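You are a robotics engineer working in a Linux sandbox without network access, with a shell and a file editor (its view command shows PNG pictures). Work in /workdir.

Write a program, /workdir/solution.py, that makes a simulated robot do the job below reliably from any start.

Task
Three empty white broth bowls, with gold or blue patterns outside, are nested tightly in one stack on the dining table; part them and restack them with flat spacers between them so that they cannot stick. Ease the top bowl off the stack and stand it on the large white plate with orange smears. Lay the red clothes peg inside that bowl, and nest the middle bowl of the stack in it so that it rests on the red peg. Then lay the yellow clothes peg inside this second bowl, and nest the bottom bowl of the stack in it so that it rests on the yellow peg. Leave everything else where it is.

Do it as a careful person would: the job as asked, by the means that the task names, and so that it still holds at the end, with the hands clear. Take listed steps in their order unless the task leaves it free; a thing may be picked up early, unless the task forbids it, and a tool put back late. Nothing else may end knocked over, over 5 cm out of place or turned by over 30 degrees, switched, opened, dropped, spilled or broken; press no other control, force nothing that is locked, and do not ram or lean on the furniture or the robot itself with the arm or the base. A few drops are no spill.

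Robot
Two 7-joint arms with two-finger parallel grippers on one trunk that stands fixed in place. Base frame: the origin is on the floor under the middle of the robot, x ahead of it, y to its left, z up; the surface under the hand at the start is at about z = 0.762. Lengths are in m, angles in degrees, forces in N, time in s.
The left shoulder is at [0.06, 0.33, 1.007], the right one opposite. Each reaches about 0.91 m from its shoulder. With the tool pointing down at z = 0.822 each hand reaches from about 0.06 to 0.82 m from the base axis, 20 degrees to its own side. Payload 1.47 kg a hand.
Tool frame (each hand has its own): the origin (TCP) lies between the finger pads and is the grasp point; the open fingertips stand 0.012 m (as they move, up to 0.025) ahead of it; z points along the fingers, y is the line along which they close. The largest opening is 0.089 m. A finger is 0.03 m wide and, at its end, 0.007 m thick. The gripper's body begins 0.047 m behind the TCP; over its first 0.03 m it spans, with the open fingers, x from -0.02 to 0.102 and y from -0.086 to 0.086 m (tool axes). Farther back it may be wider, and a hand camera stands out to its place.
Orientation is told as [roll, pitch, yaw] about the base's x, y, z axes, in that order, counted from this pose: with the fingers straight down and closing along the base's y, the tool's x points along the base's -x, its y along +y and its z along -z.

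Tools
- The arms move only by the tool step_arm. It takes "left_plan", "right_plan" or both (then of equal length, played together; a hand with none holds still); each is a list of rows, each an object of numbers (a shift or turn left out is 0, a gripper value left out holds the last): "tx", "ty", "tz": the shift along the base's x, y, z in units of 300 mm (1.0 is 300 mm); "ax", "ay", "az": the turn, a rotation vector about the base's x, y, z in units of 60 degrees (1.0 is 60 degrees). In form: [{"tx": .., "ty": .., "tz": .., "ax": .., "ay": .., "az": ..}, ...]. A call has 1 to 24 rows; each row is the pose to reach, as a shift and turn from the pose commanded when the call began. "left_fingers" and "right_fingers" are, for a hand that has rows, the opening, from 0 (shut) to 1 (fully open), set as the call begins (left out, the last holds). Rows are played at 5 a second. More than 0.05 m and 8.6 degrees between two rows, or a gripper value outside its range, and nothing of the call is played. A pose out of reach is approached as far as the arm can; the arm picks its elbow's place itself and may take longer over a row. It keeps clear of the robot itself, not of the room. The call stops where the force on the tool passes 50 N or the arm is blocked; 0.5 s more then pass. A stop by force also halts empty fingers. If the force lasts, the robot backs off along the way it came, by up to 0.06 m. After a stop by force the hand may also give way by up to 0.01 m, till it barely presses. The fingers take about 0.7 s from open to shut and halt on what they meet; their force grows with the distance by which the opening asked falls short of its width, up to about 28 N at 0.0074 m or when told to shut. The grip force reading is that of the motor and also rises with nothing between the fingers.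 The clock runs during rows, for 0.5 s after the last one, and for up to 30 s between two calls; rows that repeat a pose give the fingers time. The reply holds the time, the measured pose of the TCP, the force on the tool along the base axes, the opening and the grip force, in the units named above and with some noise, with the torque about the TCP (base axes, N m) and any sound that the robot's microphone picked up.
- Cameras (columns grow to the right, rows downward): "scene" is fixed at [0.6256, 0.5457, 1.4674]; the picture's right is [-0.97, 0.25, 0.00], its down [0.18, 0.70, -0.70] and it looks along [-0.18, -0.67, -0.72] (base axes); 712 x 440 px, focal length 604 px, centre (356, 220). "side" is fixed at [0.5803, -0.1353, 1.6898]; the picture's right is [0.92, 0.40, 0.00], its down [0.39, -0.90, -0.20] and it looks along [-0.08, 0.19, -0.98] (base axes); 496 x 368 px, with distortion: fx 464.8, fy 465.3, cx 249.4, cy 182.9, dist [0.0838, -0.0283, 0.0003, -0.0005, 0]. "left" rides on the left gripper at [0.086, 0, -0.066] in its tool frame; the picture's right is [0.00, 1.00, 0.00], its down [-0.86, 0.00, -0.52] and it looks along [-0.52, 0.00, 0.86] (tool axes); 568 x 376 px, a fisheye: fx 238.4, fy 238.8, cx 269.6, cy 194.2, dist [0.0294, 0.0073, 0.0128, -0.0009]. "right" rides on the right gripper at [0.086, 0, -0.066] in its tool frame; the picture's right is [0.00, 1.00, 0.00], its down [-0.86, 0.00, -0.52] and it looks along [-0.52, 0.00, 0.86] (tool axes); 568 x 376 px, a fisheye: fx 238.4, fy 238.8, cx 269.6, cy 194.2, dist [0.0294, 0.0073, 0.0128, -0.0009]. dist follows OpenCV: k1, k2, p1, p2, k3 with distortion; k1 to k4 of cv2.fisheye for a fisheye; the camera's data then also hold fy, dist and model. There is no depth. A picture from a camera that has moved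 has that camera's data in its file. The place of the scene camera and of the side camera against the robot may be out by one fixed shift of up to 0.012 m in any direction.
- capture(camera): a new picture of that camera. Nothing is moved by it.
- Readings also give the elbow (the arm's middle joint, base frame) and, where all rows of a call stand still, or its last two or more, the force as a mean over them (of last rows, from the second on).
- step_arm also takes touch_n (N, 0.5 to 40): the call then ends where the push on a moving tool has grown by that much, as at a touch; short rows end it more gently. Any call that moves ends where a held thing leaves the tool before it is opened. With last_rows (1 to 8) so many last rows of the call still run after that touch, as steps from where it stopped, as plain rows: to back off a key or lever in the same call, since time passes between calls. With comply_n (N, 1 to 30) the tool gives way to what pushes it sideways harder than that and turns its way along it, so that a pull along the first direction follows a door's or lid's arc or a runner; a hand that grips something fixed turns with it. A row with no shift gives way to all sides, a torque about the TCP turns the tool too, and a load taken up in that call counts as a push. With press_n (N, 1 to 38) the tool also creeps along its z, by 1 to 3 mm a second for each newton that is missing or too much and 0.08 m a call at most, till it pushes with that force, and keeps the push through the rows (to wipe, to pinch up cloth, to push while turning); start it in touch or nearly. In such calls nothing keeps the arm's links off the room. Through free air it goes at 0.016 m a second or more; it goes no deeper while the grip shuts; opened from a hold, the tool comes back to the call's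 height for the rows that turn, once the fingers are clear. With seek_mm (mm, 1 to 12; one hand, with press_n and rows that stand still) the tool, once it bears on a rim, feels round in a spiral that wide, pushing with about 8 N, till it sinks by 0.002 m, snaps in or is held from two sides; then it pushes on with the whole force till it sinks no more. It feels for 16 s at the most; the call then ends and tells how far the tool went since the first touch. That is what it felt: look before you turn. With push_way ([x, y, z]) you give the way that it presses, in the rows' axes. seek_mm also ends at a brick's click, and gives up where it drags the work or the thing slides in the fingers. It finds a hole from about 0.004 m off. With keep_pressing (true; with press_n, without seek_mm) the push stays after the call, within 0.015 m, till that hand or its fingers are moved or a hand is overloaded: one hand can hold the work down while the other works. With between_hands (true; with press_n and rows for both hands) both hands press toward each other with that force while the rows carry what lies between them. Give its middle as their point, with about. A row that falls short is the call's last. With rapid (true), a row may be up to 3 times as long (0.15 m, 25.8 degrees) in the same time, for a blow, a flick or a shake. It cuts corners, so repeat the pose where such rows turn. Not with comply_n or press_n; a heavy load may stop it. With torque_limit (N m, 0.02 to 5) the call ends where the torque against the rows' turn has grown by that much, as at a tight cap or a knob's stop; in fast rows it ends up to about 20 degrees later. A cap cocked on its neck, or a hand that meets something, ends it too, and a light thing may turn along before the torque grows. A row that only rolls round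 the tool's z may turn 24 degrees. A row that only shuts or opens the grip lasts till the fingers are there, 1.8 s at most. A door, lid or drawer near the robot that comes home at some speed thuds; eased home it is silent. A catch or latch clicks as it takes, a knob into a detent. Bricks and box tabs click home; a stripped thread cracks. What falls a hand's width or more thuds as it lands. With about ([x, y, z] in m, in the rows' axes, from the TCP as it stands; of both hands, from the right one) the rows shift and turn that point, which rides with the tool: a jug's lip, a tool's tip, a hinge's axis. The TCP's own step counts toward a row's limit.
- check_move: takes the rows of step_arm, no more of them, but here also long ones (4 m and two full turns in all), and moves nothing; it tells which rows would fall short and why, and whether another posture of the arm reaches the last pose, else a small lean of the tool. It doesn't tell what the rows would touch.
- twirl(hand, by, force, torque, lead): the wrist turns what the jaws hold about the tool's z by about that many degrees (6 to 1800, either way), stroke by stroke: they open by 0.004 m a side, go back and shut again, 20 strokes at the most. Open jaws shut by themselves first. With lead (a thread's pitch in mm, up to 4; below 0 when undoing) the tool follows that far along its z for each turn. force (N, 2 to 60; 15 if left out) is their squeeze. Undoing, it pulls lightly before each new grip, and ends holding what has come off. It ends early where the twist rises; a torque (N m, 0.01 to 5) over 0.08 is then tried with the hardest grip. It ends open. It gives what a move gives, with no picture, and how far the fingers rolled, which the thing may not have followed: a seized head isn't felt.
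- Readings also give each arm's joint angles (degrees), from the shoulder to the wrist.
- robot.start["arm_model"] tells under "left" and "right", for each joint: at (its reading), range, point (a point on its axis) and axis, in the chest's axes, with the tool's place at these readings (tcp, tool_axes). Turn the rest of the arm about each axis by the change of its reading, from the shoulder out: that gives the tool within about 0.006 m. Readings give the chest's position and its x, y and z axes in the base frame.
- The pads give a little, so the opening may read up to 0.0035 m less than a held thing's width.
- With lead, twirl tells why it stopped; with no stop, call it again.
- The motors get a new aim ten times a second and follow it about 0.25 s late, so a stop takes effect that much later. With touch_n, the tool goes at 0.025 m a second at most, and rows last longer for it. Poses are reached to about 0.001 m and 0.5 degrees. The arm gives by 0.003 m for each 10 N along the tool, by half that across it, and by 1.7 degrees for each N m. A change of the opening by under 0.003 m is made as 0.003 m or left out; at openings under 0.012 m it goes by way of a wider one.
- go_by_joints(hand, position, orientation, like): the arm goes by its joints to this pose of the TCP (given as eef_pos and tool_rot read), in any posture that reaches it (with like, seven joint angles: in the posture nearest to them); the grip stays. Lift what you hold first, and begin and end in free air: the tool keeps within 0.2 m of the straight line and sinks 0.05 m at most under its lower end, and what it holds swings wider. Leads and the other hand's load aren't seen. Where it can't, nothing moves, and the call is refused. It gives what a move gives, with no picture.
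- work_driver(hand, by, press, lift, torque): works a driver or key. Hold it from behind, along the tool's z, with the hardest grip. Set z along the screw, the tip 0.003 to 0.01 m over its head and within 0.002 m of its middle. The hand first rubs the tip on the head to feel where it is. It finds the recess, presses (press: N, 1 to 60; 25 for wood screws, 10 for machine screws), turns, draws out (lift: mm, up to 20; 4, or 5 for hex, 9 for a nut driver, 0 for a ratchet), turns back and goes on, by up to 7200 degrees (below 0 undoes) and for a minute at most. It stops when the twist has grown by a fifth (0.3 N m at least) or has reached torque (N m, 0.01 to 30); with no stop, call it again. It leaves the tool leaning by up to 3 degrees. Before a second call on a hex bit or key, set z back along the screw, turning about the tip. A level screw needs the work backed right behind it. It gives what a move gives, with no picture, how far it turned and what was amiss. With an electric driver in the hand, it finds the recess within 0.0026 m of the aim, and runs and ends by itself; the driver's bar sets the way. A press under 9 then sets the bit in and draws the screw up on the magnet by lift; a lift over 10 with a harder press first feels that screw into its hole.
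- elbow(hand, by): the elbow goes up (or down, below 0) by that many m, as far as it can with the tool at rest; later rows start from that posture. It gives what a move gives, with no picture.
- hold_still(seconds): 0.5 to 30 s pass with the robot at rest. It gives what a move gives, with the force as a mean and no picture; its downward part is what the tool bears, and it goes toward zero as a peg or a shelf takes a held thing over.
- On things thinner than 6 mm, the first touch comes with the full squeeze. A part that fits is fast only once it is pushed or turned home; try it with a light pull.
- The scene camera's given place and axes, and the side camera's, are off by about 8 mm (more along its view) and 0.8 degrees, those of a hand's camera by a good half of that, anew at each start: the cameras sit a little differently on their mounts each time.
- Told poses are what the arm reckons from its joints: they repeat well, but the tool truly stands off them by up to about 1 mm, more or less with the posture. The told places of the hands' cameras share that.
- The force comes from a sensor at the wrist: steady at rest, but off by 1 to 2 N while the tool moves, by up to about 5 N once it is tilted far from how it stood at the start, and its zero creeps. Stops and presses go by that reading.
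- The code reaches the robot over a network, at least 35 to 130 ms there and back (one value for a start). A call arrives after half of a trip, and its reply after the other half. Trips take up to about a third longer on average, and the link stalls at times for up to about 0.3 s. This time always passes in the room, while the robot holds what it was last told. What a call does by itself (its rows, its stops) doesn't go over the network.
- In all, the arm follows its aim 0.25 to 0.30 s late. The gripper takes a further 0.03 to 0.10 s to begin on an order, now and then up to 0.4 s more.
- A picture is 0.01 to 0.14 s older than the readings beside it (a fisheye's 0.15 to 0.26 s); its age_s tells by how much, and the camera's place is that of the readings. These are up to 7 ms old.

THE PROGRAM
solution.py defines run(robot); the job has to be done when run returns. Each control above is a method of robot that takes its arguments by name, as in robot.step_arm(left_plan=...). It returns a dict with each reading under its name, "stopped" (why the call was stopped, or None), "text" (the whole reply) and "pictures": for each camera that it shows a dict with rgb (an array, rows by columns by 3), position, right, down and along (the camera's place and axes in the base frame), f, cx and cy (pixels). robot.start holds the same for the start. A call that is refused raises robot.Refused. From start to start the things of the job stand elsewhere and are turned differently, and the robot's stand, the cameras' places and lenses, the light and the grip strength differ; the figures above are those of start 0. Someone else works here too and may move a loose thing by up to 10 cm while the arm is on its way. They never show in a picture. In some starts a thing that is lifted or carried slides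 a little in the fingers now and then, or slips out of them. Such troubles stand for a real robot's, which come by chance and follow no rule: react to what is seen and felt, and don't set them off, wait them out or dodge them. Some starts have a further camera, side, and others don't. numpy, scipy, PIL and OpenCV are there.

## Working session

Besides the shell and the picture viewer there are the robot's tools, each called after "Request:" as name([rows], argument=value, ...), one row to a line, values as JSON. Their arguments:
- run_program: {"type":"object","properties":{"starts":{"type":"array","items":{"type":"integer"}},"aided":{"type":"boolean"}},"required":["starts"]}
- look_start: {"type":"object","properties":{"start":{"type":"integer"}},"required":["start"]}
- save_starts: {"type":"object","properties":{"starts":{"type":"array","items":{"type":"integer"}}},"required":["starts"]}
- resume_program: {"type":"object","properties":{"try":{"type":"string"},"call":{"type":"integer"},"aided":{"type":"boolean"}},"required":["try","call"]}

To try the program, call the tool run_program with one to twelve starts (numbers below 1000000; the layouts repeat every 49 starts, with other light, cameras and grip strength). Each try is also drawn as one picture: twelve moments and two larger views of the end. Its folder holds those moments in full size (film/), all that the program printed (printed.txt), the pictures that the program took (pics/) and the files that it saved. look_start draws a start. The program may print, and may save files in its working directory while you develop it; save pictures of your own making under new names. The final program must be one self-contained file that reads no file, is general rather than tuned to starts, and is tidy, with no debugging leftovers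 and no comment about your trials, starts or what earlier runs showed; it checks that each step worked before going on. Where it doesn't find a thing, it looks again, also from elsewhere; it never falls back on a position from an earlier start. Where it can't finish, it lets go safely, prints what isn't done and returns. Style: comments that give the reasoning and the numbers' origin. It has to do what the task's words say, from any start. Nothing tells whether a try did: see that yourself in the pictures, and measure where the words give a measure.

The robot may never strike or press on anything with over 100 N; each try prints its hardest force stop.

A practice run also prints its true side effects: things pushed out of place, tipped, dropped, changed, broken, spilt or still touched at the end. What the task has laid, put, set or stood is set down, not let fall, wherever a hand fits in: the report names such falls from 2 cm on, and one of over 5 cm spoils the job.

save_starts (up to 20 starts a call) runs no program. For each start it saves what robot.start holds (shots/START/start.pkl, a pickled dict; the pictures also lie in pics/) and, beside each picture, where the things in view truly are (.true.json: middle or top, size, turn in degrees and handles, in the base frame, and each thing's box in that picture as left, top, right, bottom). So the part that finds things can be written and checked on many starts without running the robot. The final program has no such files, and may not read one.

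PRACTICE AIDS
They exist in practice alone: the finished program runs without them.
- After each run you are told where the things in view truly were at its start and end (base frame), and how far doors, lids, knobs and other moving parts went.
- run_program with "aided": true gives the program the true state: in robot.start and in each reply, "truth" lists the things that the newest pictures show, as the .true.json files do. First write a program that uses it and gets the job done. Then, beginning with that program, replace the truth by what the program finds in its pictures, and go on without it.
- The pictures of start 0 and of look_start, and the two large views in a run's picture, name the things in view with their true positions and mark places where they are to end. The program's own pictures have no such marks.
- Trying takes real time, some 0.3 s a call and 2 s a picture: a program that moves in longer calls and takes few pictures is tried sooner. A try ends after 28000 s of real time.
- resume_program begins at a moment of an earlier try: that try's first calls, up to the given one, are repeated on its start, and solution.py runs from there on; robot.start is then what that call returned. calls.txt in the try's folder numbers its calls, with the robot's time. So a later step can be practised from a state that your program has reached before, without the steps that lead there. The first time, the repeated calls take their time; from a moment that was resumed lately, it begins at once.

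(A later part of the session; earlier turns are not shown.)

```bash
cd /workdir && ls && ls runs | tail -15 && wc -l src/*.py && cat dev/drop.py && cat dev/build.py
```

```text
dev
pics
runs
shots
solution.py
src
src_v1
src_v2
start0
019_start42
019_start46
019_start82
020_start0
020_start13
020_start15
020_start18
020_start2
020_start28
020_start3
020_start34
020_start36
020_start41
020_start7
020_start8
  150 src/a_head.py
  226 src/b_geom.py
  426 src/c_vision.py
  396 src/d_plan.py
  149 src/e_drive.py
  384 src/f_job.py
 1731 total
# practice harness: open the fingers once per bowl somewhere along its way, to try the recovery
_carry=Job.carry; _dropped=set(); _rng=None
def carry(self,hand,scene,plan,load,step):
    global _rng
    d=self.driver
    if _rng is None: _rng=np.random.default_rng(int(abs(d.robot.start['pictures']['left']['f'])*1000))
    if step<0.02 and self.step not in _dropped and plan:
        _dropped.add(self.step)
        route=Planner(d.arms,scene).route(hand,d.joints(hand),d.pose(hand),Pose(plan.at,plan.axes),d.width(hand),load,step)
        share=_rng.uniform(0.2,0.85); k=int(len(route)*np.arccos(1-2*share)/np.pi)
        d.play(hand,between(d.pose(hand),route[0],step)); d.play(hand,route[1:k+1])
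        d.play(hand,route[k+1:k+4] or [route[-1]],**{hand+'_fingers':0.012/JAW_MAX}); d.rest(1.5); d.jaws(hand,0)
        LOG(T(),f'DROPPED share {share:.2f}',brief())
        raise Trouble('dropped on purpose')
    return _carry(self,hand,scene,plan,load,step)
Job.carry=carry
import sys,glob
parts=sorted(glob.glob('/workdir/src/[a-z]_*.py'))
s=''.join(open(p).read() for p in parts)
for t in sys.argv[1:]: s+='\n\n'+open(f'/workdir/dev/{t}.py').read()
open('/workdir/solution.py','w').write(s)
compile(s,'solution.py','exec'); print(len(s.splitlines()),'lines')
```

```bash
cd /workdir && cat src/a_head.py src/b_geom.py
```

```text
"""Part three nested bowls and restack them on the plate with a clothes peg between each pair.

Everything is found with the two hand cameras. Each grasp is picked from many
candidates by reach and by clearance from what stands round it, and each step
is checked by sight, grip width and wrist force before the next one begins.
Lengths are in m and forces in N; angles are in radians unless marked.
"""
import heapq
from collections import namedtuple
from contextlib import suppress
from dataclasses import dataclass, field, replace
from functools import lru_cache

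import cv2
import numpy as np
from scipy.ndimage import distance_transform_edt, gaussian_filter, map_coordinates
from scipy.optimize import least_squares
from scipy.spatial.transform import Rotation

HANDS = ("left", "right")
UP = np.array([0.0, 0.0, 1.0])
DOWNWARD = np.diag([-1.0, 1.0, -1.0])   # tool axes at roll = pitch = yaw = 0
TABLE = 0.762                           # height of the table top, as given

# Sizes of the things.
BOWL_R, BOWL_H = 0.080, 0.073
BOWL_FLOOR = 0.008                      # inner floor above the foot
BOWL_WALL = ((0.0, 0.004), (0.031, 0.004), (0.042, 0.011), (0.051, 0.020), (0.062, 0.034),
             (0.071, 0.051), (0.0765, 0.069))   # (radius, height) of the wall's middle
BOWL_THICK = 0.008                      # as the fingers read it at a rib; the flats between the ribs read 0.003
RIBS = np.radians(36)                   # the wall has ten sides; bowls nest deepest rib in rib
BOWL_WEIGHT = 2.75
NESTED = 0.011                          # rim to rim, bowl in bowl
SPACED = 0.022                          # rim to rim with a peg between
PLATE_R, PLATE_H, PLATE_FLOOR = 0.100, 0.019, 0.004
MUG_R, MUG_FOOT, MUG_H = 0.043, 0.036, 0.105
MUG_HANDLE = 0.080                      # the handle's reach from the mug's axis
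PEG_L, PEG_W, PEG_H = 0.072, 0.014, 0.009
LOW_H = 0.022                           # saucer, platter rim, spoon and remote control

# The gripper.
JAW_MAX = 0.089
FINGER_HALF, FINGER_THICK = 0.015, 0.0075

# The part of the base frame that is searched and mapped, in square cells.
AREA_X, AREA_Y, CELL = (0.20, 1.04), (-0.50, 0.56), 0.002


FAR = 0.07                              # more than the largest sphere of the arm plus an ample clearance


class Trouble(Exception):
    """A step can't be done, or didn't work."""


def unit(v):
    v = np.asarray(v, float)
    return v / np.maximum(np.linalg.norm(v, axis=-1, keepdims=True), 1e-12)


def level(angle):
    """The horizontal unit vector with that heading."""
    angle = np.asarray(angle, float)
    return np.stack([np.cos(angle), np.sin(angle), np.zeros_like(angle)], -1)


def wrapped(angle, period=2 * np.pi):
    return (angle + period / 2) % period - period / 2


def turn(vector):
    return Rotation.from_rotvec(vector).as_matrix()


def turn_between(start, end):
    """The rotation vector, in base axes, that takes the axes `start` to the axes `end`."""
    return Rotation.from_matrix(end @ np.swapaxes(start, -1, -2)).as_rotvec()


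def swing(a, b):
    """The smallest rotation that takes the unit vector a to the unit vector b."""
    axis = np.cross(a, b)
    return turn(unit(axis) * np.arctan2(np.linalg.norm(axis), a @ b))


def tool_axes(heading, lean=0.0, roll=0.0):
    """Tool axes with the camera on the `heading` side, the fingers leaning toward that side
    by `lean`, and rolled about the tool's x by `roll`."""
    angles = np.stack(np.broadcast_arrays(np.asarray(heading) + np.pi, lean, roll), -1)
    return Rotation.from_euler("ZYX", angles).as_matrix() @ DOWNWARD


def combinations(*values):
    return [g.ravel() for g in np.meshgrid(*values, indexing="ij")]


def gap(a, b):
    """Horizontal distance."""
    return np.linalg.norm(np.asarray(a)[..., :2] - np.asarray(b)[..., :2], axis=-1)


def line_gap(points, origin, heading, begin, end):
    """Horizontal distance from a stretch of the line through `origin` with that heading."""
    along = np.clip((points - origin) @ level(heading), begin, end)
    return gap(points, origin + along[..., None] * level(heading))


def area_points(z, step=CELL, margin=0.0):
    x, y = np.meshgrid(*(np.arange(low - margin, high + margin, step) for low, high in (AREA_X, AREA_Y)), indexing="ij")
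    return np.stack([x, y, np.full_like(x, z)], -1)


def area_value(grid, points):
    i = np.rint((points[..., 0] - AREA_X[0]) / CELL).astype(int)
    j = np.rint((points[..., 1] - AREA_Y[0]) / CELL).astype(int)
    return grid[np.clip(i, 0, grid.shape[0] - 1), np.clip(j, 0, grid.shape[1] - 1)]


@dataclass(eq=False)
class Ring:
    """The rim of a bowl, of the plate or of the mug."""
    centre: np.ndarray
    axis: np.ndarray = field(default_factory=UP.copy)

    @property
    def tilt(self):
        return np.arccos(np.clip(self.axis[2], -1, 1))

    def outward(self, angle):
        return level(angle) @ swing(UP, self.axis).T

    def raised(self, height):
        return Ring(self.centre + height * self.axis, self.axis)

    def carried(self, start, end):
        """The rim after it has ridden with the tool from one pose to another."""
        rotation = end.axes @ start.axes.T
        return Ring(end.at + rotation @ (self.centre - start.at), rotation @ self.axis)


Peg = namedtuple("Peg", "centre heading")
Pose = namedtuple("Pose", "at axes")


def between(start, end, step):
    """Evenly spaced poses after `start` up to `end`; a row may turn by 8.6 degrees at most."""
    rotation = turn_between(start.axes, end.axes)
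    count = max(np.linalg.norm(end.at - start.at) / step, np.linalg.norm(rotation) / np.radians(7), 1)
    return [Pose(start.at + share * (end.at - start.at), turn(share * rotation) @ start.axes)
            for share in np.linspace(0, 1, int(np.ceil(count)) + 1)[1:]]


# ---------------------------------------------------------------- the arms and what they may hit

class Arm:
    """Kinematics of one arm from the robot's own model, for many postures at once."""

    def __init__(self, start, hand):
        model = start["arm_model"][hand]
        chest = np.array(start["chest axes"], float).T
        origin = np.array(start["chest position"], float)
        self.zero = np.radians(model["at"])
        self.low, self.high = np.radians(model["range"]).T
        self.points = np.array(model["point"]) @ chest.T + origin
        self.axes = unit(np.array(model["axis"]) @ chest.T)
        self.tcp = chest @ np.array(model["tcp"]) + origin
        self.tool = Rotation.from_matrix(chest @ np.array(model["tool_axes"]).T).as_matrix()
        self.shoulder = self.points[1]

    def forward(self, joints):
        """The TCP, the tool axes, and a point on each joint's axis with its direction."""
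        rotation, shift = np.eye(3)[None], np.zeros((len(joints), 3))
        points, axes = [], []
        for j in range(7):
            points.append(rotation @ self.points[j] + shift)
            axes.append(np.broadcast_to(rotation @ self.axes[j], shift.shape))
            rotation = rotation @ turn(np.outer(joints[:, j] - self.zero[j], self.axes[j]))
            shift = points[-1] - rotation @ self.points[j]
        return rotation @ self.tcp + shift, rotation @ self.tool, np.stack(points, 1), np.stack(axes, 1)

    def follow(self, joints, at, axes, rounds=40):
        """Damped least squares from `joints` toward the poses; gives the joints and whether they arrive."""
        margin = np.radians(6)          # the robot picks the elbow itself, so leave it room
        for _ in range(rounds):
            tcp, tool, points, directions = self.forward(joints)
            error = np.hstack([at - tcp, 0.3 * turn_between(tool, axes)])
            size = np.linalg.norm(error, axis=1)
            if size.max() < 3e-4:
                break
            error *= np.minimum(1, 0.1 / np.maximum(size, 1e-9))[:, None]
            moves = np.concatenate([np.cross(directions, tcp[:, None] - points), 0.3 * directions], 2)
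            damping = (1e-4 + 0.05 * np.minimum(size, 0.1))[:, None, None] * np.eye(6)
            step = moves @ np.linalg.solve(moves.transpose(0, 2, 1) @ moves + damping, error[..., None])
            joints = np.clip(joints + step[..., 0], self.low + margin, self.high - margin)
        return joints, size < 1e-3

    def solve(self, at, axes):
        """Postures with the elbow up: point the arm at the wrist, then roll the hand into place."""
        wrist = at - 0.25 * axes[:, :, 2] - self.shoulder
        joints = np.tile(np.radians([0.0, 30, 0, 90, 0, 60, 0]), (len(at), 1))
        joints[:, 0] = np.arctan2(wrist[:, 1], wrist[:, 0]) * self.axes[0, 2]
        tool = self.forward(joints)[1]
        tilted = turn(np.cross(tool[:, :, 2], axes[:, :, 2])) @ tool
        _, _, _, directions = self.forward(joints)
        joints[:, 6] = np.sum(turn_between(tilted, axes) * directions[:, 6], 1)
        return self.follow(joints, at, axes, 60)

    def spare_reach(self, at, axes):
        """How much farther the wrist could go. It lies 0.247 behind the TCP and 0.076 off the
        tool's axis, and at most 0.649 from the shoulder."""
        offset = at - 0.247 * axes[..., 2] - self.shoulder
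        along = np.sum(offset * axes[..., 2], -1)
        across = np.sqrt(np.maximum(np.sum(offset ** 2, -1) - along ** 2, 0))
        return 0.649 - np.hypot(along, across - 0.076)

    def spheres(self, joints):
        """Spheres that cover the forearm and the wrist."""
        _, tool, points, axes = self.forward(joints)
        wrist, housing = points[:, 4], points[:, 6] - 0.097 * tool[:, :, 2]
        fore = axes[:, 4] * np.sign(np.sum(axes[:, 4] * (points[:, 3] - wrist), 1))[:, None]
        centres = [wrist + d * fore for d in np.arange(0, 0.35, 0.04)]
        centres += [wrist + d * fore + side * axes[:, 5] for d in (0, 0.04, 0.08) for side in (-0.035, 0.035)]
        centres += [(wrist + housing) / 2, (wrist + housing) / 2 + 0.025 * tool[:, :, 2], housing, points[:, 3]]
        return np.stack(centres, 1), np.full(len(centres), 0.046)


def fingertip(width):
    """How far the fingertips stand ahead of the TCP: the linkage pushes them out as they shut."""
    return np.interp(width, JAW_MAX * np.array([0, 0.15, 0.3, 0.5, 0.75, 1]),
                     [0.0241, 0.025, 0.0246, 0.0235, 0.0192, 0.012])


@lru_cache(maxsize=None)
def hand_spheres(width):
    """Spheres that cover the hand at that opening, in tool axes: centres, radii, is part of a finger."""
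    def block(x, y, z, radius, finger=False):
        lines = [np.linspace(a + radius, b - radius, int(np.ceil((b - a - 2 * radius) / (1.3 * radius))) + 1)
                 if b - a > 2 * radius else np.array([(a + b) / 2]) for a, b in (x, y, z)]
        return [(*c, 1.15 * radius, finger) for c in zip(*combinations(*lines))]

    inner, tip, knuckle = width / 2, fingertip(width), 0.055 + 0.35 * width
    side = block((-FINGER_HALF, FINGER_HALF), (inner, inner + FINGER_THICK), (tip - 0.024, tip), 0.00375, True)
    side += block((-FINGER_HALF, FINGER_HALF), (inner, inner + 0.015), (tip - 0.060, tip - 0.020), 0.0075, True)
    for share in np.linspace(0, 1, 6):  # the link from the finger's root out to the knuckle
        side.append((0, (1 - share) * (inner + 0.018) + share * (knuckle - 0.010),
                     (1 - share) * (tip - 0.047) - share * 0.052, 0.011, False))
    side += block((-0.009, 0.009), (knuckle - 0.018, knuckle), (-0.087, -0.045), 0.009)
    parts = side + [(x, -y, *rest) for x, y, *rest in side]
    for back in np.arange(0.061, 0.145, 0.013):     # the body widens toward the flange
        half = np.interp(back, [0.047, 0.15], [0.023, 0.0375])
        parts += block((-half, half), (-0.05, 0.05), (-back, -back), 0.0135)
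    parts += block((-0.056, -0.030), (-0.018, 0.018), (-0.123, -0.085), 0.012)  # box opposite the camera
    parts += block((0.070, 0.110), (-0.016, 0.016), (-0.105, -0.050), 0.016)    # camera
    parts += block((0.030, 0.080), (0, 0), (-0.135, -0.090), 0.012)             # its bracket
    parts += [(0, 0, -back, 0.040, False) for back in np.arange(0.165, 0.24, 0.018)]
    parts.append((0, 0.042, -0.17, 0.014, False))                               # cable plug
    parts = np.array(parts, float)
    return parts[:, :3], parts[:, 3], parts[:, 4] > 0


@lru_cache(maxsize=None)
def bowl_distances():
    """Distance from a bowl's wall by radius and by height above its foot less 0.05, in 1 mm cells."""
    wall = np.ones((200, 200), np.uint8)
    line = np.rint((np.array(BOWL_WALL)[:, ::-1] + [0.05, 0]) * 1000).astype(np.int32)
    cv2.polylines(wall, [line], False, 0)
    return distance_transform_edt(wall) / 1000 - BOWL_THICK / 2


def bowl_floor(radius):
    """Height of a bowl's inner face above its foot."""
    r, h = np.array(BOWL_WALL).T
    return np.interp(radius + 0.003, r, h) + BOWL_THICK / 2


def plate_floor(radius):
    """Height of the plate's face above the table: flat in the middle, rising from 0.065 out."""
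    return np.interp(radius, [0.065, PLATE_R], [PLATE_FLOOR, PLATE_H])


def bowl_spheres(rim):
    """Spheres along the underside of a bowl."""
    out = rim.outward(np.linspace(0, 2 * np.pi, 30, endpoint=False))
    centres = np.vstack([rim.centre + r * out + (h - BOWL_H) * rim.axis for r, h in BOWL_WALL[1:]])
    return centres, np.full(len(centres), BOWL_THICK / 2)


@dataclass
class Scene:
    """What stands on the table."""
    plate: Ring = None
    mug: Ring = None
    handle: float = 0.0                 # heading of the mug's handle
    low: np.ndarray = None              # map of the horizontal distance from the other, low things
    bare: np.ndarray = None             # map of how far the bare table top goes on to all sides
    bowls: tuple = ()

    def without(self, *rims):
        return replace(self, bowls=tuple(bowl for bowl in self.bowls if all(bowl is not rim for rim in rims)))

    def without_nest(self, rim, spacing=NESTED):
        """Without the bowl that this one is nested in: fingers on the one rim are meant to come close to the other."""
        return self.without(*(bowl for bowl in self.bowls if np.linalg.norm(bowl.centre - rim.centre) < spacing + 0.006))

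    def with_peg(self, peg):
        distance = line_gap(area_points(TABLE), peg.centre, peg.heading, -PEG_L / 2, PEG_L / 2) - PEG_W / 2
        return replace(self, low=np.minimum(self.low, distance))

    def distance(self, points):
        """Distance of the points from all but the table top; beyond FAR it is not worked out."""
        shape, points = points.shape[:-1], points.reshape(-1, 3)
        least = np.full(len(points), FAR)
        x, y, z = np.ascontiguousarray(points.T)

        def near(ring, radius):
            i = np.flatnonzero(z < ring.centre[2] + radius * np.sin(ring.tilt) + FAR)
            i = i[(x[i] - ring.centre[0]) ** 2 + (y[i] - ring.centre[1]) ** 2 < (radius + FAR) ** 2]
            return i, x[i] - ring.centre[0], y[i] - ring.centre[1]

        def solid(i, across, top):
            above = z[i] - top
            inside = np.minimum(np.maximum(across, above), 0)
            least[i] = np.minimum(least[i], np.hypot(np.maximum(across, 0), np.maximum(above, 0)) + inside)

        if self.low is not None:
            i = np.flatnonzero(z < TABLE + LOW_H + FAR)
            solid(i, area_value(self.low, points[i]), TABLE + LOW_H)
        if self.plate is not None:
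            i, dx, dy = near(self.plate, PLATE_R)
            solid(i, np.hypot(dx, dy) - PLATE_R, TABLE + plate_floor(np.hypot(dx, dy)))
        if self.mug is not None:        # its handle is 0.012 thick and ends 0.008 under the rim
            i, dx, dy = near(self.mug, MUG_HANDLE)
            solid(i, np.hypot(dx, dy) - np.interp(z[i], [TABLE, TABLE + MUG_H], [MUG_FOOT, MUG_R]), TABLE + MUG_H)
            cos, sin, _ = level(self.handle)
            along = np.clip(dx * cos + dy * sin, 0, MUG_HANDLE - 0.006)
            solid(i, np.hypot(dx - along * cos, dy - along * sin) - 0.006, TABLE + MUG_H - 0.008)
        for rim in self.bowls:
            i, dx, dy = near(rim, BOWL_R + BOWL_H * np.sin(rim.tilt))
            dz = z[i] - rim.centre[2]
            height = dx * rim.axis[0] + dy * rim.axis[1] + dz * rim.axis[2]
            radius = np.sqrt(np.maximum(dx ** 2 + dy ** 2 + dz ** 2 - height ** 2, 0))
            cells = np.rint(1000 * np.array([radius, height + BOWL_H + 0.05])).astype(int)
            least[i] = np.minimum(least[i], bowl_distances()[tuple(np.clip(cells, 0, 199))])
        return least.reshape(shape)

    def clearance(self, centres, radii):
        """Least distance of a set of spheres from everything, the table top included."""
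        return (np.minimum(self.distance(centres), centres[..., 2] - TABLE) - radii).min(-1)

    def hand_clearance(self, at, axes, width, floor=TABLE, every=1):
        """Clearance of the hand at each pose. The fingertips may touch the floor that they work on.
        Taking only every so many spheres gives a quick upper bound."""
        centres, radii, finger = (part[::every] for part in hand_spheres(round(float(width), 3)))
        points = at[:, None] + centres @ axes.transpose(0, 2, 1)
        if floor > TABLE + 0.002:
            points[:, finger, 2] = np.maximum(points[:, finger, 2], floor + 0.025)
        over_table = np.where(finger, np.inf, points[..., 2] - TABLE)
        return (np.minimum(self.distance(points), over_table) - radii).min(1)

    def bowl_at(self, points):
        """n + 1 for the points over the lower half of the inside of bowl number n, else 0."""
        labels = np.zeros(np.shape(points)[:-1], int)
        for n, rim in enumerate(self.bowls):
            labels[gap(points, rim.raised(-BOWL_H).centre) < BOWL_R - 0.018] = n + 1
        return labels

    def support(self, points):
        """Height of the surface on which something lying at each place would rest."""
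        heights, labels = np.full(np.shape(points)[:-1], TABLE), self.bowl_at(points)
        if self.plate is not None:
            radius = gap(points, self.plate.centre)
            heights = np.where(radius < PLATE_R, TABLE + plate_floor(radius), heights)
        for n, rim in enumerate(self.bowls):
            foot = rim.raised(-BOWL_H).centre
            heights = np.where(labels == n + 1, foot[2] + bowl_floor(np.maximum(gap(points, foot), PEG_L / 2)), heights)
        return heights
```

```bash
cd /workdir && cat src/c_vision.py
```

```text
# ---------------------------------------------------------------- pictures

FIELD = np.radians(64)                  # the fisheye's image circle ends a little beyond this
COVERED = 255

# Colour measures are ratios, so that shadows and the exposure drop out; the offsets tame the grain.
COLOURS = {
    "white": lambda r, g, b: np.log((g + b) / 2 + 20),
    "red": lambda r, g, b: np.log((r + 15) / (g + 15)),
    "yellow": lambda r, g, b: np.log((np.minimum(r, g) + 15) / (b + 15)),
}


def sample(image, pixels, order=1):
    return map_coordinates(image, [pixels[..., 1], pixels[..., 0]], order=order, mode="nearest")


@dataclass
class Camera:
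    """A lens at a place; the columns of `axes` are the picture's right, down and viewing direction."""
    lens: dict
    at: np.ndarray
    axes: np.ndarray

    def corrected(self, error):
        """The camera shifted and turned in its own axes."""
        return Camera(self.lens, self.at + self.axes @ error[:3], self.axes @ turn(error[3:]))

    def project(self, points):
        """Pixels of the points, by OpenCV's lens models; far outside the picture if out of view."""
        x, y, z = np.moveaxis((points - self.at) @ self.axes, -1, 0)
        lens, radius = self.lens, np.maximum(np.hypot(x, y), 1e-9)
        angle, k = np.arctan2(radius, z), lens.get("dist", np.zeros(5))
        if lens.get("model") == "fisheye":
            spread = angle * np.polyval([k[3], k[2], k[1], k[0], 1], angle ** 2)
        else:
            spread = np.tan(np.minimum(angle, FIELD))
            spread = spread * np.polyval([k[4], k[1], k[0], 1], np.minimum(spread ** 2, 1))
        scale = np.where(angle < np.radians(88), spread, 5) / radius
        return np.stack([lens["cx"] + lens["f"] * x * scale, lens["cy"] + lens.get("fy", lens["f"]) * y * scale], -1)

    def normals(self, points, along, outward):
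        """Pixels of points on an edge that runs `along`, and the edge's outward normals in the picture."""
        pixels = self.project(points)
        normal = unit((self.project(points + 1e-4 * unit(along)) - pixels)[:, ::-1] * [1, -1])
        return pixels, normal * np.sign(np.sum((self.project(points + 1e-4 * outward) - pixels) * normal, 1))[:, None]


def find_edges(image, pixels, normals, reach):
    """The sharpest fall of the image within `reach` pixels along each normal: its place and its size."""
    offsets = np.arange(-reach - 1, reach + 1.01, 0.25)
    profile = sample(image, pixels[:, None] + offsets[:, None] * normals[:, None])
    falls, offsets = profile[:, :-8] - profile[:, 8:], offsets[4:-4]
    best = np.argmax(falls * (1 - 0.3 * (offsets / reach) ** 2), 1)
    rows = np.arange(len(best))
    inner = np.clip(best, 2, len(offsets) - 3)
    before, middle, after = falls[rows, inner - 2], falls[rows, inner], falls[rows, inner + 2]
    shift = 0.25 * (after - before) / np.maximum(2 * middle - before - after, 1e-9)
    return pixels + (offsets[inner] + np.clip(shift, -0.5, 0.5))[:, None] * normals, np.where(best == inner, middle, 0)


def mount_error(camera, pictures, width):
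    """How a hand camera truly sits, from the outline of the open fingers, which are black and at a known
    place. The camera is in tool axes. Averaging pictures from several poses evens out the background."""
    half, thick, tip, inner = 0.0147, 0.0076, fingertip(width) - 0.0013, width / 2
    edges = (((half, inner + 0.002, tip), (half, inner + thick - 0.002, tip), 3, (0, 0, 1)),
             ((half - 0.004, inner, tip), (0.004 - half, inner, tip), 9, (0, -1, 0.5)),
             ((-half, inner, tip - 0.005), (-half, inner, tip - 0.034), 12, (0, -1, 0)),
             ((half, inner + thick, tip - 0.003), (half, inner + thick, tip - 0.014), 6, (0, 1, 0)))
    outline = np.array([(point, np.subtract(end, begin), outward) for begin, end, count, outward in edges
                        for point in np.linspace(begin, end, count)])
    points, along, outward = np.concatenate([outline, outline * [1, -1, 1]]).transpose(1, 0, 2)
    dark = -np.mean(pictures, (0, 3))

    # A search over shifts, most of which lie along the view, then a fit of all six errors.
    across = np.arange(-0.014, 0.0141, 0.001)
    shifts = np.stack(combinations(across, across, np.arange(-0.024, 0.0241, 0.0015)), 1)
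    pixels = camera.project(points - (shifts @ camera.axes.T)[:, None])
    normals, blurred = camera.normals(points, along, outward)[1], gaussian_filter(np.log(20 - dark), 1.2)
    steps = sample(blurred, pixels + 2 * normals) - sample(blurred, pixels - 2 * normals)
    error = np.r_[shifts[np.clip(steps, -1, 0.6).mean(1).argmax()], 0, 0, 0]
    for reach in (4, 2.5):
        pixels, normals = camera.corrected(error).normals(points, along, outward)
        found, size = find_edges(gaussian_filter(dark, 0.6), pixels, normals, reach)

        def misfit(trial):
            off = np.sum((camera.corrected(trial).project(points) - found) * normals, 1)
            return np.r_[off[size > 8] / 0.4, trial[:3] / 0.006, trial[3:] / 0.006]

        error = least_squares(misfit, error, loss="soft_l1", x_scale=0.005).x
    return error


class View:
    """A picture with its camera, and a map of its parts that the robot or tall things cover."""

    def __init__(self, rgb, camera, spheres):
        self.camera = camera
        self.rgb = cv2.GaussianBlur(rgb.astype(np.float32), (0, 0), 0.7)
        self.colours = {name: measure(*np.moveaxis(self.rgb, -1, 0)) for name, measure in COLOURS.items()}
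        around = level(np.linspace(0, 2 * np.pi, 48, endpoint=False))
        self.robot = np.full(rgb.shape[:2], COVERED, np.uint8)
        self.paint(self.robot, camera.at + (np.sin(FIELD) * around + np.cos(FIELD) * UP) @ camera.axes.T, 0)
        self.robot[:2] = self.robot[-2:] = self.robot[:, :2] = self.robot[:, -2:] = COVERED
        for centre, radius in zip(*spheres):
            ray = centre - camera.at
            if ray @ camera.axes[:, 2] > radius + 0.004:
                self.paint(self.robot, centre + 1.1 * radius * around[::4] @ swing(UP, unit(ray)).T, COVERED)
        self.labels = self.robot

    def paint(self, image, points, label, margin=0):
        outline = cv2.convexHull(np.rint(self.camera.project(points)).astype(np.int32))
        cv2.fillConvexPoly(image, outline, label)
        if margin:
            cv2.polylines(image, [outline], True, label, 2 * margin)

    def cover(self, mug, handle, bowls):
        """Mark what the mug and the bowls hide. The opening of bowl number n is labelled n + 1."""
        labels, angles = np.zeros_like(self.robot), np.linspace(0, 2 * np.pi, 36, endpoint=False)
        for rim in sorted([*bowls, *[mug] * bool(mug)], key=lambda ring: -np.linalg.norm(ring.centre - self.camera.at)):
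            out = rim.outward(angles)
            if rim is mug:
                self.paint(labels, np.vstack([rim.centre + MUG_R * out, rim.centre + MUG_FOOT * out - MUG_H * UP]),
                           COVERED, 2)
                self.paint(labels, np.vstack([rim.centre + reach * level(handle) - depth * UP + 0.008 * out
                                              for reach, depth in ((MUG_R, 0.008), (MUG_HANDLE - 0.008, 0.012),
                                                                   (MUG_HANDLE - 0.008, 0.06), (MUG_R, 0.085))]),
                           COVERED, 2)
            else:
                self.paint(labels, np.vstack([rim.centre + (r + BOWL_THICK / 2) * out + (h - BOWL_H) * rim.axis
                                              for r, h in BOWL_WALL]), COVERED, 2)
                self.paint(labels, rim.centre + (BOWL_R - BOWL_THICK) * out,
                           1 + [rim is other for other in bowls].index(True))
        self.labels = np.maximum(labels, self.robot)

    def look(self, image, points, label=0):
        """The image's values at the points, and whether each of them is in sight."""
        pixels = self.camera.project(points)
        return sample(image, pixels), sample(self.labels, pixels, 0) == label

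    def detail(self, points):
        """A weight for how near and how squarely the points of a level surface are seen."""
        ray = self.camera.at - points
        return (0.3 * ray[..., 2] / np.sum(ray ** 2, -1)) ** 4


# ---------------------------------------------------------------- finding rims

# The edge that shows: its radius and depth under the top, its colour measure, the fall across it that counts in full.
Kind = namedtuple("Kind", "radius depth colour fall")
BOWL = Kind(0.0805, 0.0012, "white", 0.10)
PLATE = Kind(0.1002, 0.0036, "white", 0.10)
SAUCER = Kind(0.0752, 0.0030, "white", 0.10)
MUG = Kind(0.0422, 0.0013, "red", 0.5)
STANDING = dict(rise=0.001, tilt=0.003)     # how free the fit is for a thing that stands on the table
SURE = 0.6
PEG_CONTRAST = 0.25


def ring_candidates(views, kind, heights, count):
    """The places where most of a level circle of that size lies on an edge in all views."""
    step, angles = 2 * CELL, np.linspace(0, 2 * np.pi, 40, endpoint=False)
    margin = int(kind.radius / step) + 3
    scores = []
    for height in heights:
        points = area_points(height - kind.depth, step, margin * step)
        rows, columns = np.subtract(points.shape[:2], 2 * margin)
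        support, seen = np.zeros((2, rows, columns))
        for view in views:
            values, visible = view.look(view.colours[kind.colour], points)
            slope = np.gradient(values)
            weight = visible * view.detail(points) ** 0.25
            for cos, sin, _ in level(angles):
                i, j = margin + np.rint(kind.radius / step * np.array([cos, sin])).astype(int)
                part = np.s_[i:i + rows, j:j + columns]
                fall = -(slope[0][part] * cos + slope[1][part] * sin)
                aslant = np.abs(slope[1][part] * cos - slope[0][part] * sin)
                support += weight[part] * np.clip((fall - aslant) / kind.fall * 2, 0, 1)
                seen += weight[part]
        scores.append(support / (seen + 0.5 * len(angles)))
    scores, found = np.array(scores), []
    for _ in range(count):
        k, i, j = np.unravel_index(scores.argmax(), scores.shape)
        found.append(Ring(np.array([AREA_X[0] + i * step, AREA_Y[0] + j * step, heights[k]])))
        scores[:, max(i - 6, 0):i + 7, max(j - 6, 0):j + 7] = 0
    return found


def fit_ring(views, kind, guess, reaches=(5, 3, 2), rise=0.02, tilt=0.2):
    """Fit a rim to the edges near a guess; `rise` and `tilt` say how free it is in those ways.
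    Gives the rim, the share of its visible part that lies on an edge, and how many whole rims that part amounts to."""
    angles = np.linspace(0, 2 * np.pi, 90, endpoint=False)

    # The unknowns are the rim's shift and tilt, and a shift of each picture: the arm's own errors
    # move a whole picture by a few tenths of a pixel, which must not count against the fit.
    shifts = np.full(2 * len(views), 0.3)
    spread, change = np.r_[0.05, 0.05, rise, tilt, tilt, shifts], np.zeros(5 + len(shifts))

    def ring_at(trial):
        return Ring(guess.centre + trial[:3], turn([*trial[3:5], 0]) @ guess.axis)

    def circle(ring):
        return ring.centre - kind.depth * ring.axis + kind.radius * ring.outward(angles)

    for reach in (*reaches, 1.5):
        ring = ring_at(change)
        out, points = ring.outward(angles), circle(ring)
        nudged = np.array([circle(ring_at(change[:5] + 1e-4 * step)) for step in np.eye(5)])
        slopes = np.zeros((len(views), len(angles), len(change)))
        offsets, weights, visible = np.zeros((3, len(views), len(angles)))
        for n, view in enumerate(views):
            pixels, normals = view.camera.normals(points, np.cross(ring.axis, out), out)
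            slopes[n, :, :5] = np.sum((view.camera.project(nudged) - pixels) * normals, -1).T / 1e-4
            slopes[n, :, 5 + 2 * n:7 + 2 * n] = normals
            pixels += change[5 + 2 * n:7 + 2 * n]
            found, size = find_edges(view.colours[kind.colour], pixels, normals, reach)
            offsets[n], visible[n] = np.sum((pixels - found) * normals, 1), sample(view.labels, pixels, 0) == 0
            if kind is BOWL and np.linalg.norm(view.camera.at - ring.centre) < 0.25:
                # Close up, the patterned outer wall shows under the near side of the rim and misleads.
                visible[n] *= np.sum(unit(view.camera.at - points) * (out - 0.3 * ring.axis), 1) < 0.03
            weights[n] = visible[n] * np.clip(size / kind.fall, 0, 1)
        step, flat = np.zeros_like(change), slopes.reshape(-1, len(change))
        for scale in np.geomspace(reach / 2, 0.5, 5):       # reweighted least squares, ever less tolerant
            trust = (weights ** 2 / (1 + ((offsets + slopes @ step) / scale) ** 2)).ravel() / 0.5 ** 2
            step = -np.linalg.solve(flat.T * trust @ flat + np.diag(spread ** -2.0),
                                    flat.T @ (trust * offsets.ravel()) + change / spread ** 2)
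        change += step
    detail = np.array([view.detail(ring.centre) for view in views]) ** 0.25
    on_edge = np.minimum(2 * weights, 1) * (np.abs(offsets + slopes @ step) < 1)
    return ring_at(change), detail @ on_edge.sum(1) / max(detail @ visible.sum(1), 1e-9), visible.mean(1).sum()


def rough_ring(views, guess, pivot, shift, tilt):
    """Search a bowl's rim farther from a guess than a fit can reach: try many shifts, and
    tilts about the pivot, then ever smaller ones round the best."""
    random, best = np.random.default_rng(0), guess
    for share in (1, 0.5, 0.25, 0.12):
        trials = random.normal(size=(1500, 6)) * share * np.repeat([shift, tilt], 3)
        trials[0] = 0
        rotations = turn(trials[:, 3:])
        centres = pivot + rotations @ (best.centre - pivot) + trials[:, :3]
        out = best.outward(np.linspace(0, 2 * np.pi, 36, endpoint=False)) @ rotations.transpose(0, 2, 1)
        score = 0
        for view in views:
            inner, outer = (view.look(view.colours["white"], centres[:, None] + (BOWL.radius + side) * out)
                            for side in np.array([-1, 1]) * (0.0015 + 0.003 * share))
            falls = np.clip((inner[0] - outer[0]) / BOWL.fall, -0.5, 1)
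            score = score + view.detail(guess.centre) ** 0.25 * np.sum(falls * inner[1] * outer[1], 1)
        best = Ring(centres[score.argmax()], rotations[score.argmax()] @ best.axis)
    return best


def find_standing(views, kind, height):
    """The clearest rim of that kind and height on the table, or None."""
    fits = [fit_ring(views, kind, guess, **STANDING) for guess in ring_candidates(views, kind, [TABLE + height], 3)]
    ring, support, sight = max(fits, key=lambda fit: fit[1] * min(fit[2], 1.2))
    return Ring(np.r_[ring.centre[:2], TABLE + height]) if support > SURE and sight > 0.8 else None


def find_bowls(views, mug, handle):
    """The top rims of all bowls, also of one that has slipped and leans on something. Each rim
    that is found is marked in the views, so that one partly behind it is judged by the rest."""
    guesses = ring_candidates(views, BOWL, np.arange(BOWL_H, BOWL_H + 0.065, NESTED / 2) + TABLE, 5)
    found = []
    while guesses:
        fits = [fit_ring(views, BOWL, guess) for guess in guesses]
        if max(fit[1] for fit in fits) < SURE:
            fits = [fit_ring(views, BOWL, rough_ring(views, guess, guess.centre, 0.008, 0.2)) for guess in guesses[:2]]
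        fits = [(support, ring) for ring, support, sight in fits
                if support > SURE and support * sight > 1.1 and ring.centre[2] > TABLE + BOWL_H - 0.012]
        if not fits:
            break
        found.append(max(fits, key=lambda fit: fit[0])[1])
        guesses = [guess for guess in guesses if gap(guess.centre, found[-1].centre) > 0.04]
        for view in views:
            view.cover(mug, handle, found)
    return tuple(found)


def mosaic(views, colour, points, labels=0, reference=None):
    """A colour measure at the points, as a mean over the views that see them; NaN where none does.
    With a reference, each view's values are counted from its median over that part of the points."""
    total = weight = 0
    for view in views:
        values, visible = view.look(view.colours[colour], points, labels)
        if reference is not None and np.any(visible & reference):
            values -= np.median(values[visible & reference])
        share = visible * view.detail(points)
        total, weight = total + share * values, weight + share
    return np.where(weight > 0, total / np.maximum(weight, 1e-12), np.nan)


def is_smeared(views, plate):
    """Whether there is orange on the plate. The saucer's purple smears aren't yellow at all."""
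    radius, angle = combinations(np.arange(0.01, 0.085, 0.004), np.linspace(0, 2 * np.pi, 90))
    yellow = mosaic(views, "yellow", plate.centre + radius[:, None] * level(angle) - (PLATE_H - PLATE_FLOOR) * UP)
    return np.mean(yellow > np.median(yellow[np.isfinite(yellow)]) + 0.1) > 0.01 if np.isfinite(yellow).any() else False


def find_handle(views, mug):
    """The heading in which the mug's colour shows beside it, at the handle's top, in every view."""
    angles = np.radians(np.arange(0, 360, 1.5))
    points = mug.centre - 0.014 * UP + np.arange(0.055, 0.074, 0.003)[:, None, None] * level(angles)
    values, visible = np.transpose([view.look(view.colours["red"], points) for view in views], (1, 0, 2, 3))
    least = np.where(visible > 0, values, np.inf).min(0)
    return angles[gaussian_filter(np.where(np.isfinite(least), least, 0).mean(0), 3, mode="wrap").argmax()]


def find_scene(views):
    """The mug, the bowls and the plate; tall things first, since they hide parts of the lower ones."""
    for view in views:
        view.cover(None, 0, ())
    mug = find_standing(views, MUG, MUG_H)
    handle = find_handle(views, mug) if mug else 0.0
    for view in views:
        view.cover(mug, handle, ())
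    bowls = find_bowls(views, mug, handle)
    return Scene(find_standing(views, PLATE, PLATE_H), mug, handle, bowls=bowls)


# ---------------------------------------------------------------- finding pegs and the other things

def disc(radius):
    size = 2 * int(round(radius / CELL)) + 1
    return cv2.getStructuringElement(cv2.MORPH_ELLIPSE, (size, size))


def peg_shows(view, scene, colour, peg):
    """How much more of the colour a view shows on the peg than beside it; None if it is out of sight."""
    along, across = combinations(np.linspace(-0.42, 0.42, 15) * PEG_L, (-0.017, -0.004, 0.004, 0.017))
    points = peg.centre + along[:, None] * level(peg.heading) + across[:, None] * level(peg.heading + np.pi / 2)
    values, visible = view.look(view.colours[colour], points, scene.bowl_at(peg.centre))
    on, beside = visible & (np.abs(across) < 0.01), visible & (np.abs(across) > 0.01)
    return np.mean(values[on]) - np.median(values[beside]) if on.sum() > 9 and beside.sum() > 3 else None


def find_peg(views, scene, colour):
    """The clearest streak of that colour that has a peg's size, or None."""
    points = area_points(0)
    points[..., 2] = scene.support(points) + PEG_H / 2
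    values = mosaic(views, colour, points, scene.bowl_at(points))
    seen = np.isfinite(values)

    # The top-hat filter keeps what is narrower than 0.03. Where nothing is seen, the nearest
    # value stands in, so that no narrow leftovers of wide things arise there.
    nearest = distance_transform_edt(~seen, return_distances=False, return_indices=True)
    contrast = cv2.morphologyEx(np.float32(np.nan_to_num(values[tuple(nearest)])), cv2.MORPH_TOPHAT, disc(0.016)) * seen
    best, most = None, PEG_CONTRAST
    for threshold in (0.2, 0.3, 0.45, 0.6):
        # The closing bridges the steel spring in the peg's middle.
        blobs = cv2.connectedComponents(cv2.morphologyEx(np.uint8(contrast > threshold), cv2.MORPH_CLOSE, disc(0.004)))[1]
        for index in np.flatnonzero(np.bincount(blobs.ravel())[1:] > 0.3 * PEG_L * PEG_W / CELL ** 2) + 1:
            part = blobs == index
            part &= contrast > 0.25 * np.percentile(contrast[part], 90)
            places = points[part][:, :2]
            axes = np.linalg.eigh(np.cov(places.T, aweights=contrast[part]))[1][:, ::-1]
            low, high = np.percentile(places @ axes, [0.5, 99.5], 0)
            length, width = high - low
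            if abs(length - PEG_L) > 0.015 or width > 0.028:
                continue
            centre = np.r_[axes @ [(low[0] + high[0]) / 2, np.average(places @ axes[:, 1], weights=contrast[part])], 0]
            peg = Peg(centre + (scene.support(centre) + PEG_H / 2) * UP, np.arctan2(axes[1, 0], axes[0, 0]))

            # Something on the floor lines up with a place on the table from one viewpoint only.
            shows = sorted(filter(None, (peg_shows(view, scene, colour, peg) for view in views)), reverse=True)
            agreed = shows[min(len(views), 2) - 1:]
            if agreed and agreed[0] > most + 0.05 * (best is not None):
                best, most = peg, agreed[0]
    return best


def peg_overhang(view, colour, end, along):
    """How much farther than expected a held peg's end on the camera's side sticks out; 0 if that doesn't show.
    Seen from above against a white bowl, the end's lower edge is where the colour stops."""
    offsets, across = np.arange(-0.02, 0.0201, 0.0005), unit(np.cross(UP, along))
    points = (end - PEG_H / 2 * np.cross(along, across) + offsets[:, None, None] * along
              + np.arange(-0.009, 0.0091, 0.0005)[:, None] * across)
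    profile = view.look(view.colours[colour], points)[0].max(1)
    falls = profile[:-4] - profile[4:]
    return offsets[2:-2][falls.argmax()] if falls.max() > 0.15 else 0.0


def convex(mask):
    return cv2.fillConvexPoly(np.zeros(mask.shape, np.uint8), cv2.convexHull(cv2.findNonZero(np.uint8(mask))), 1)


def map_table(views, scene, pegs):
    """Maps of the distance from the low things, and of how far the table top surely goes on."""
    points = area_points(TABLE)
    known = gap(points, scene.plate.centre) < PLATE_R + 0.006
    for rim in scene.bowls:
        known |= gap(points, rim.centre) < BOWL_R
    if scene.mug:
        known |= line_gap(points, scene.mug.centre, scene.handle, 0, MUG_HANDLE) < 0.015
        known |= gap(points, scene.mug.centre) < MUG_R + 0.006
    for peg in pegs:
        known |= line_gap(points, peg.centre, peg.heading, -PEG_L / 2, PEG_L / 2) < 0.016
    between_things = (convex(known) > 0) & ~known

    # The cloth is a pale blue-grey. A place is taken if it is far darker or redder than that in all
    # views; the white saucer can't be told from glare like this, so it is found by its rim.
    taken = np.zeros_like(known)
    for height in (0.004, LOW_H - 0.005):
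        seen, free = np.zeros(known.shape, int), np.zeros_like(known)
        for view in views:
            pixels = view.camera.project(points + height * UP)
            visible = sample(view.labels, pixels, 0) == 0
            if np.sum(visible & between_things) > 300:
                white, red = (sample(view.colours[name], pixels) for name in ("white", "red"))
                seen += visible
                free |= (visible & (white > np.median(white[visible & between_things]) - 0.8)
                         & (red < np.percentile(red[visible & between_things], 30) + 0.2))
        taken |= (seen > 1) & ~free
    taken = cv2.morphologyEx(np.uint8(taken & ~known), cv2.MORPH_OPEN, disc(0.004))
    saucer = find_standing(views, SAUCER, PLATE_H)
    if saucer:
        taken[gap(points, saucer.centre) < SAUCER.radius] = 1

    # The table is convex, so it goes on between the things that stand on it, and a little beyond
    # them where it is still bright; the floor and the hanging cloth are darker.
    bright = np.uint8(mosaic(views, "white", points, reference=between_things) > -0.2)
    bright = cv2.morphologyEx(bright, cv2.MORPH_OPEN, disc(0.012))
    top = convex((bright > 0) & (distance_transform_edt(1 - convex(known)) * CELL < 0.07))
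    return distance_transform_edt(1 - taken) * CELL, distance_transform_edt(top) * CELL
```

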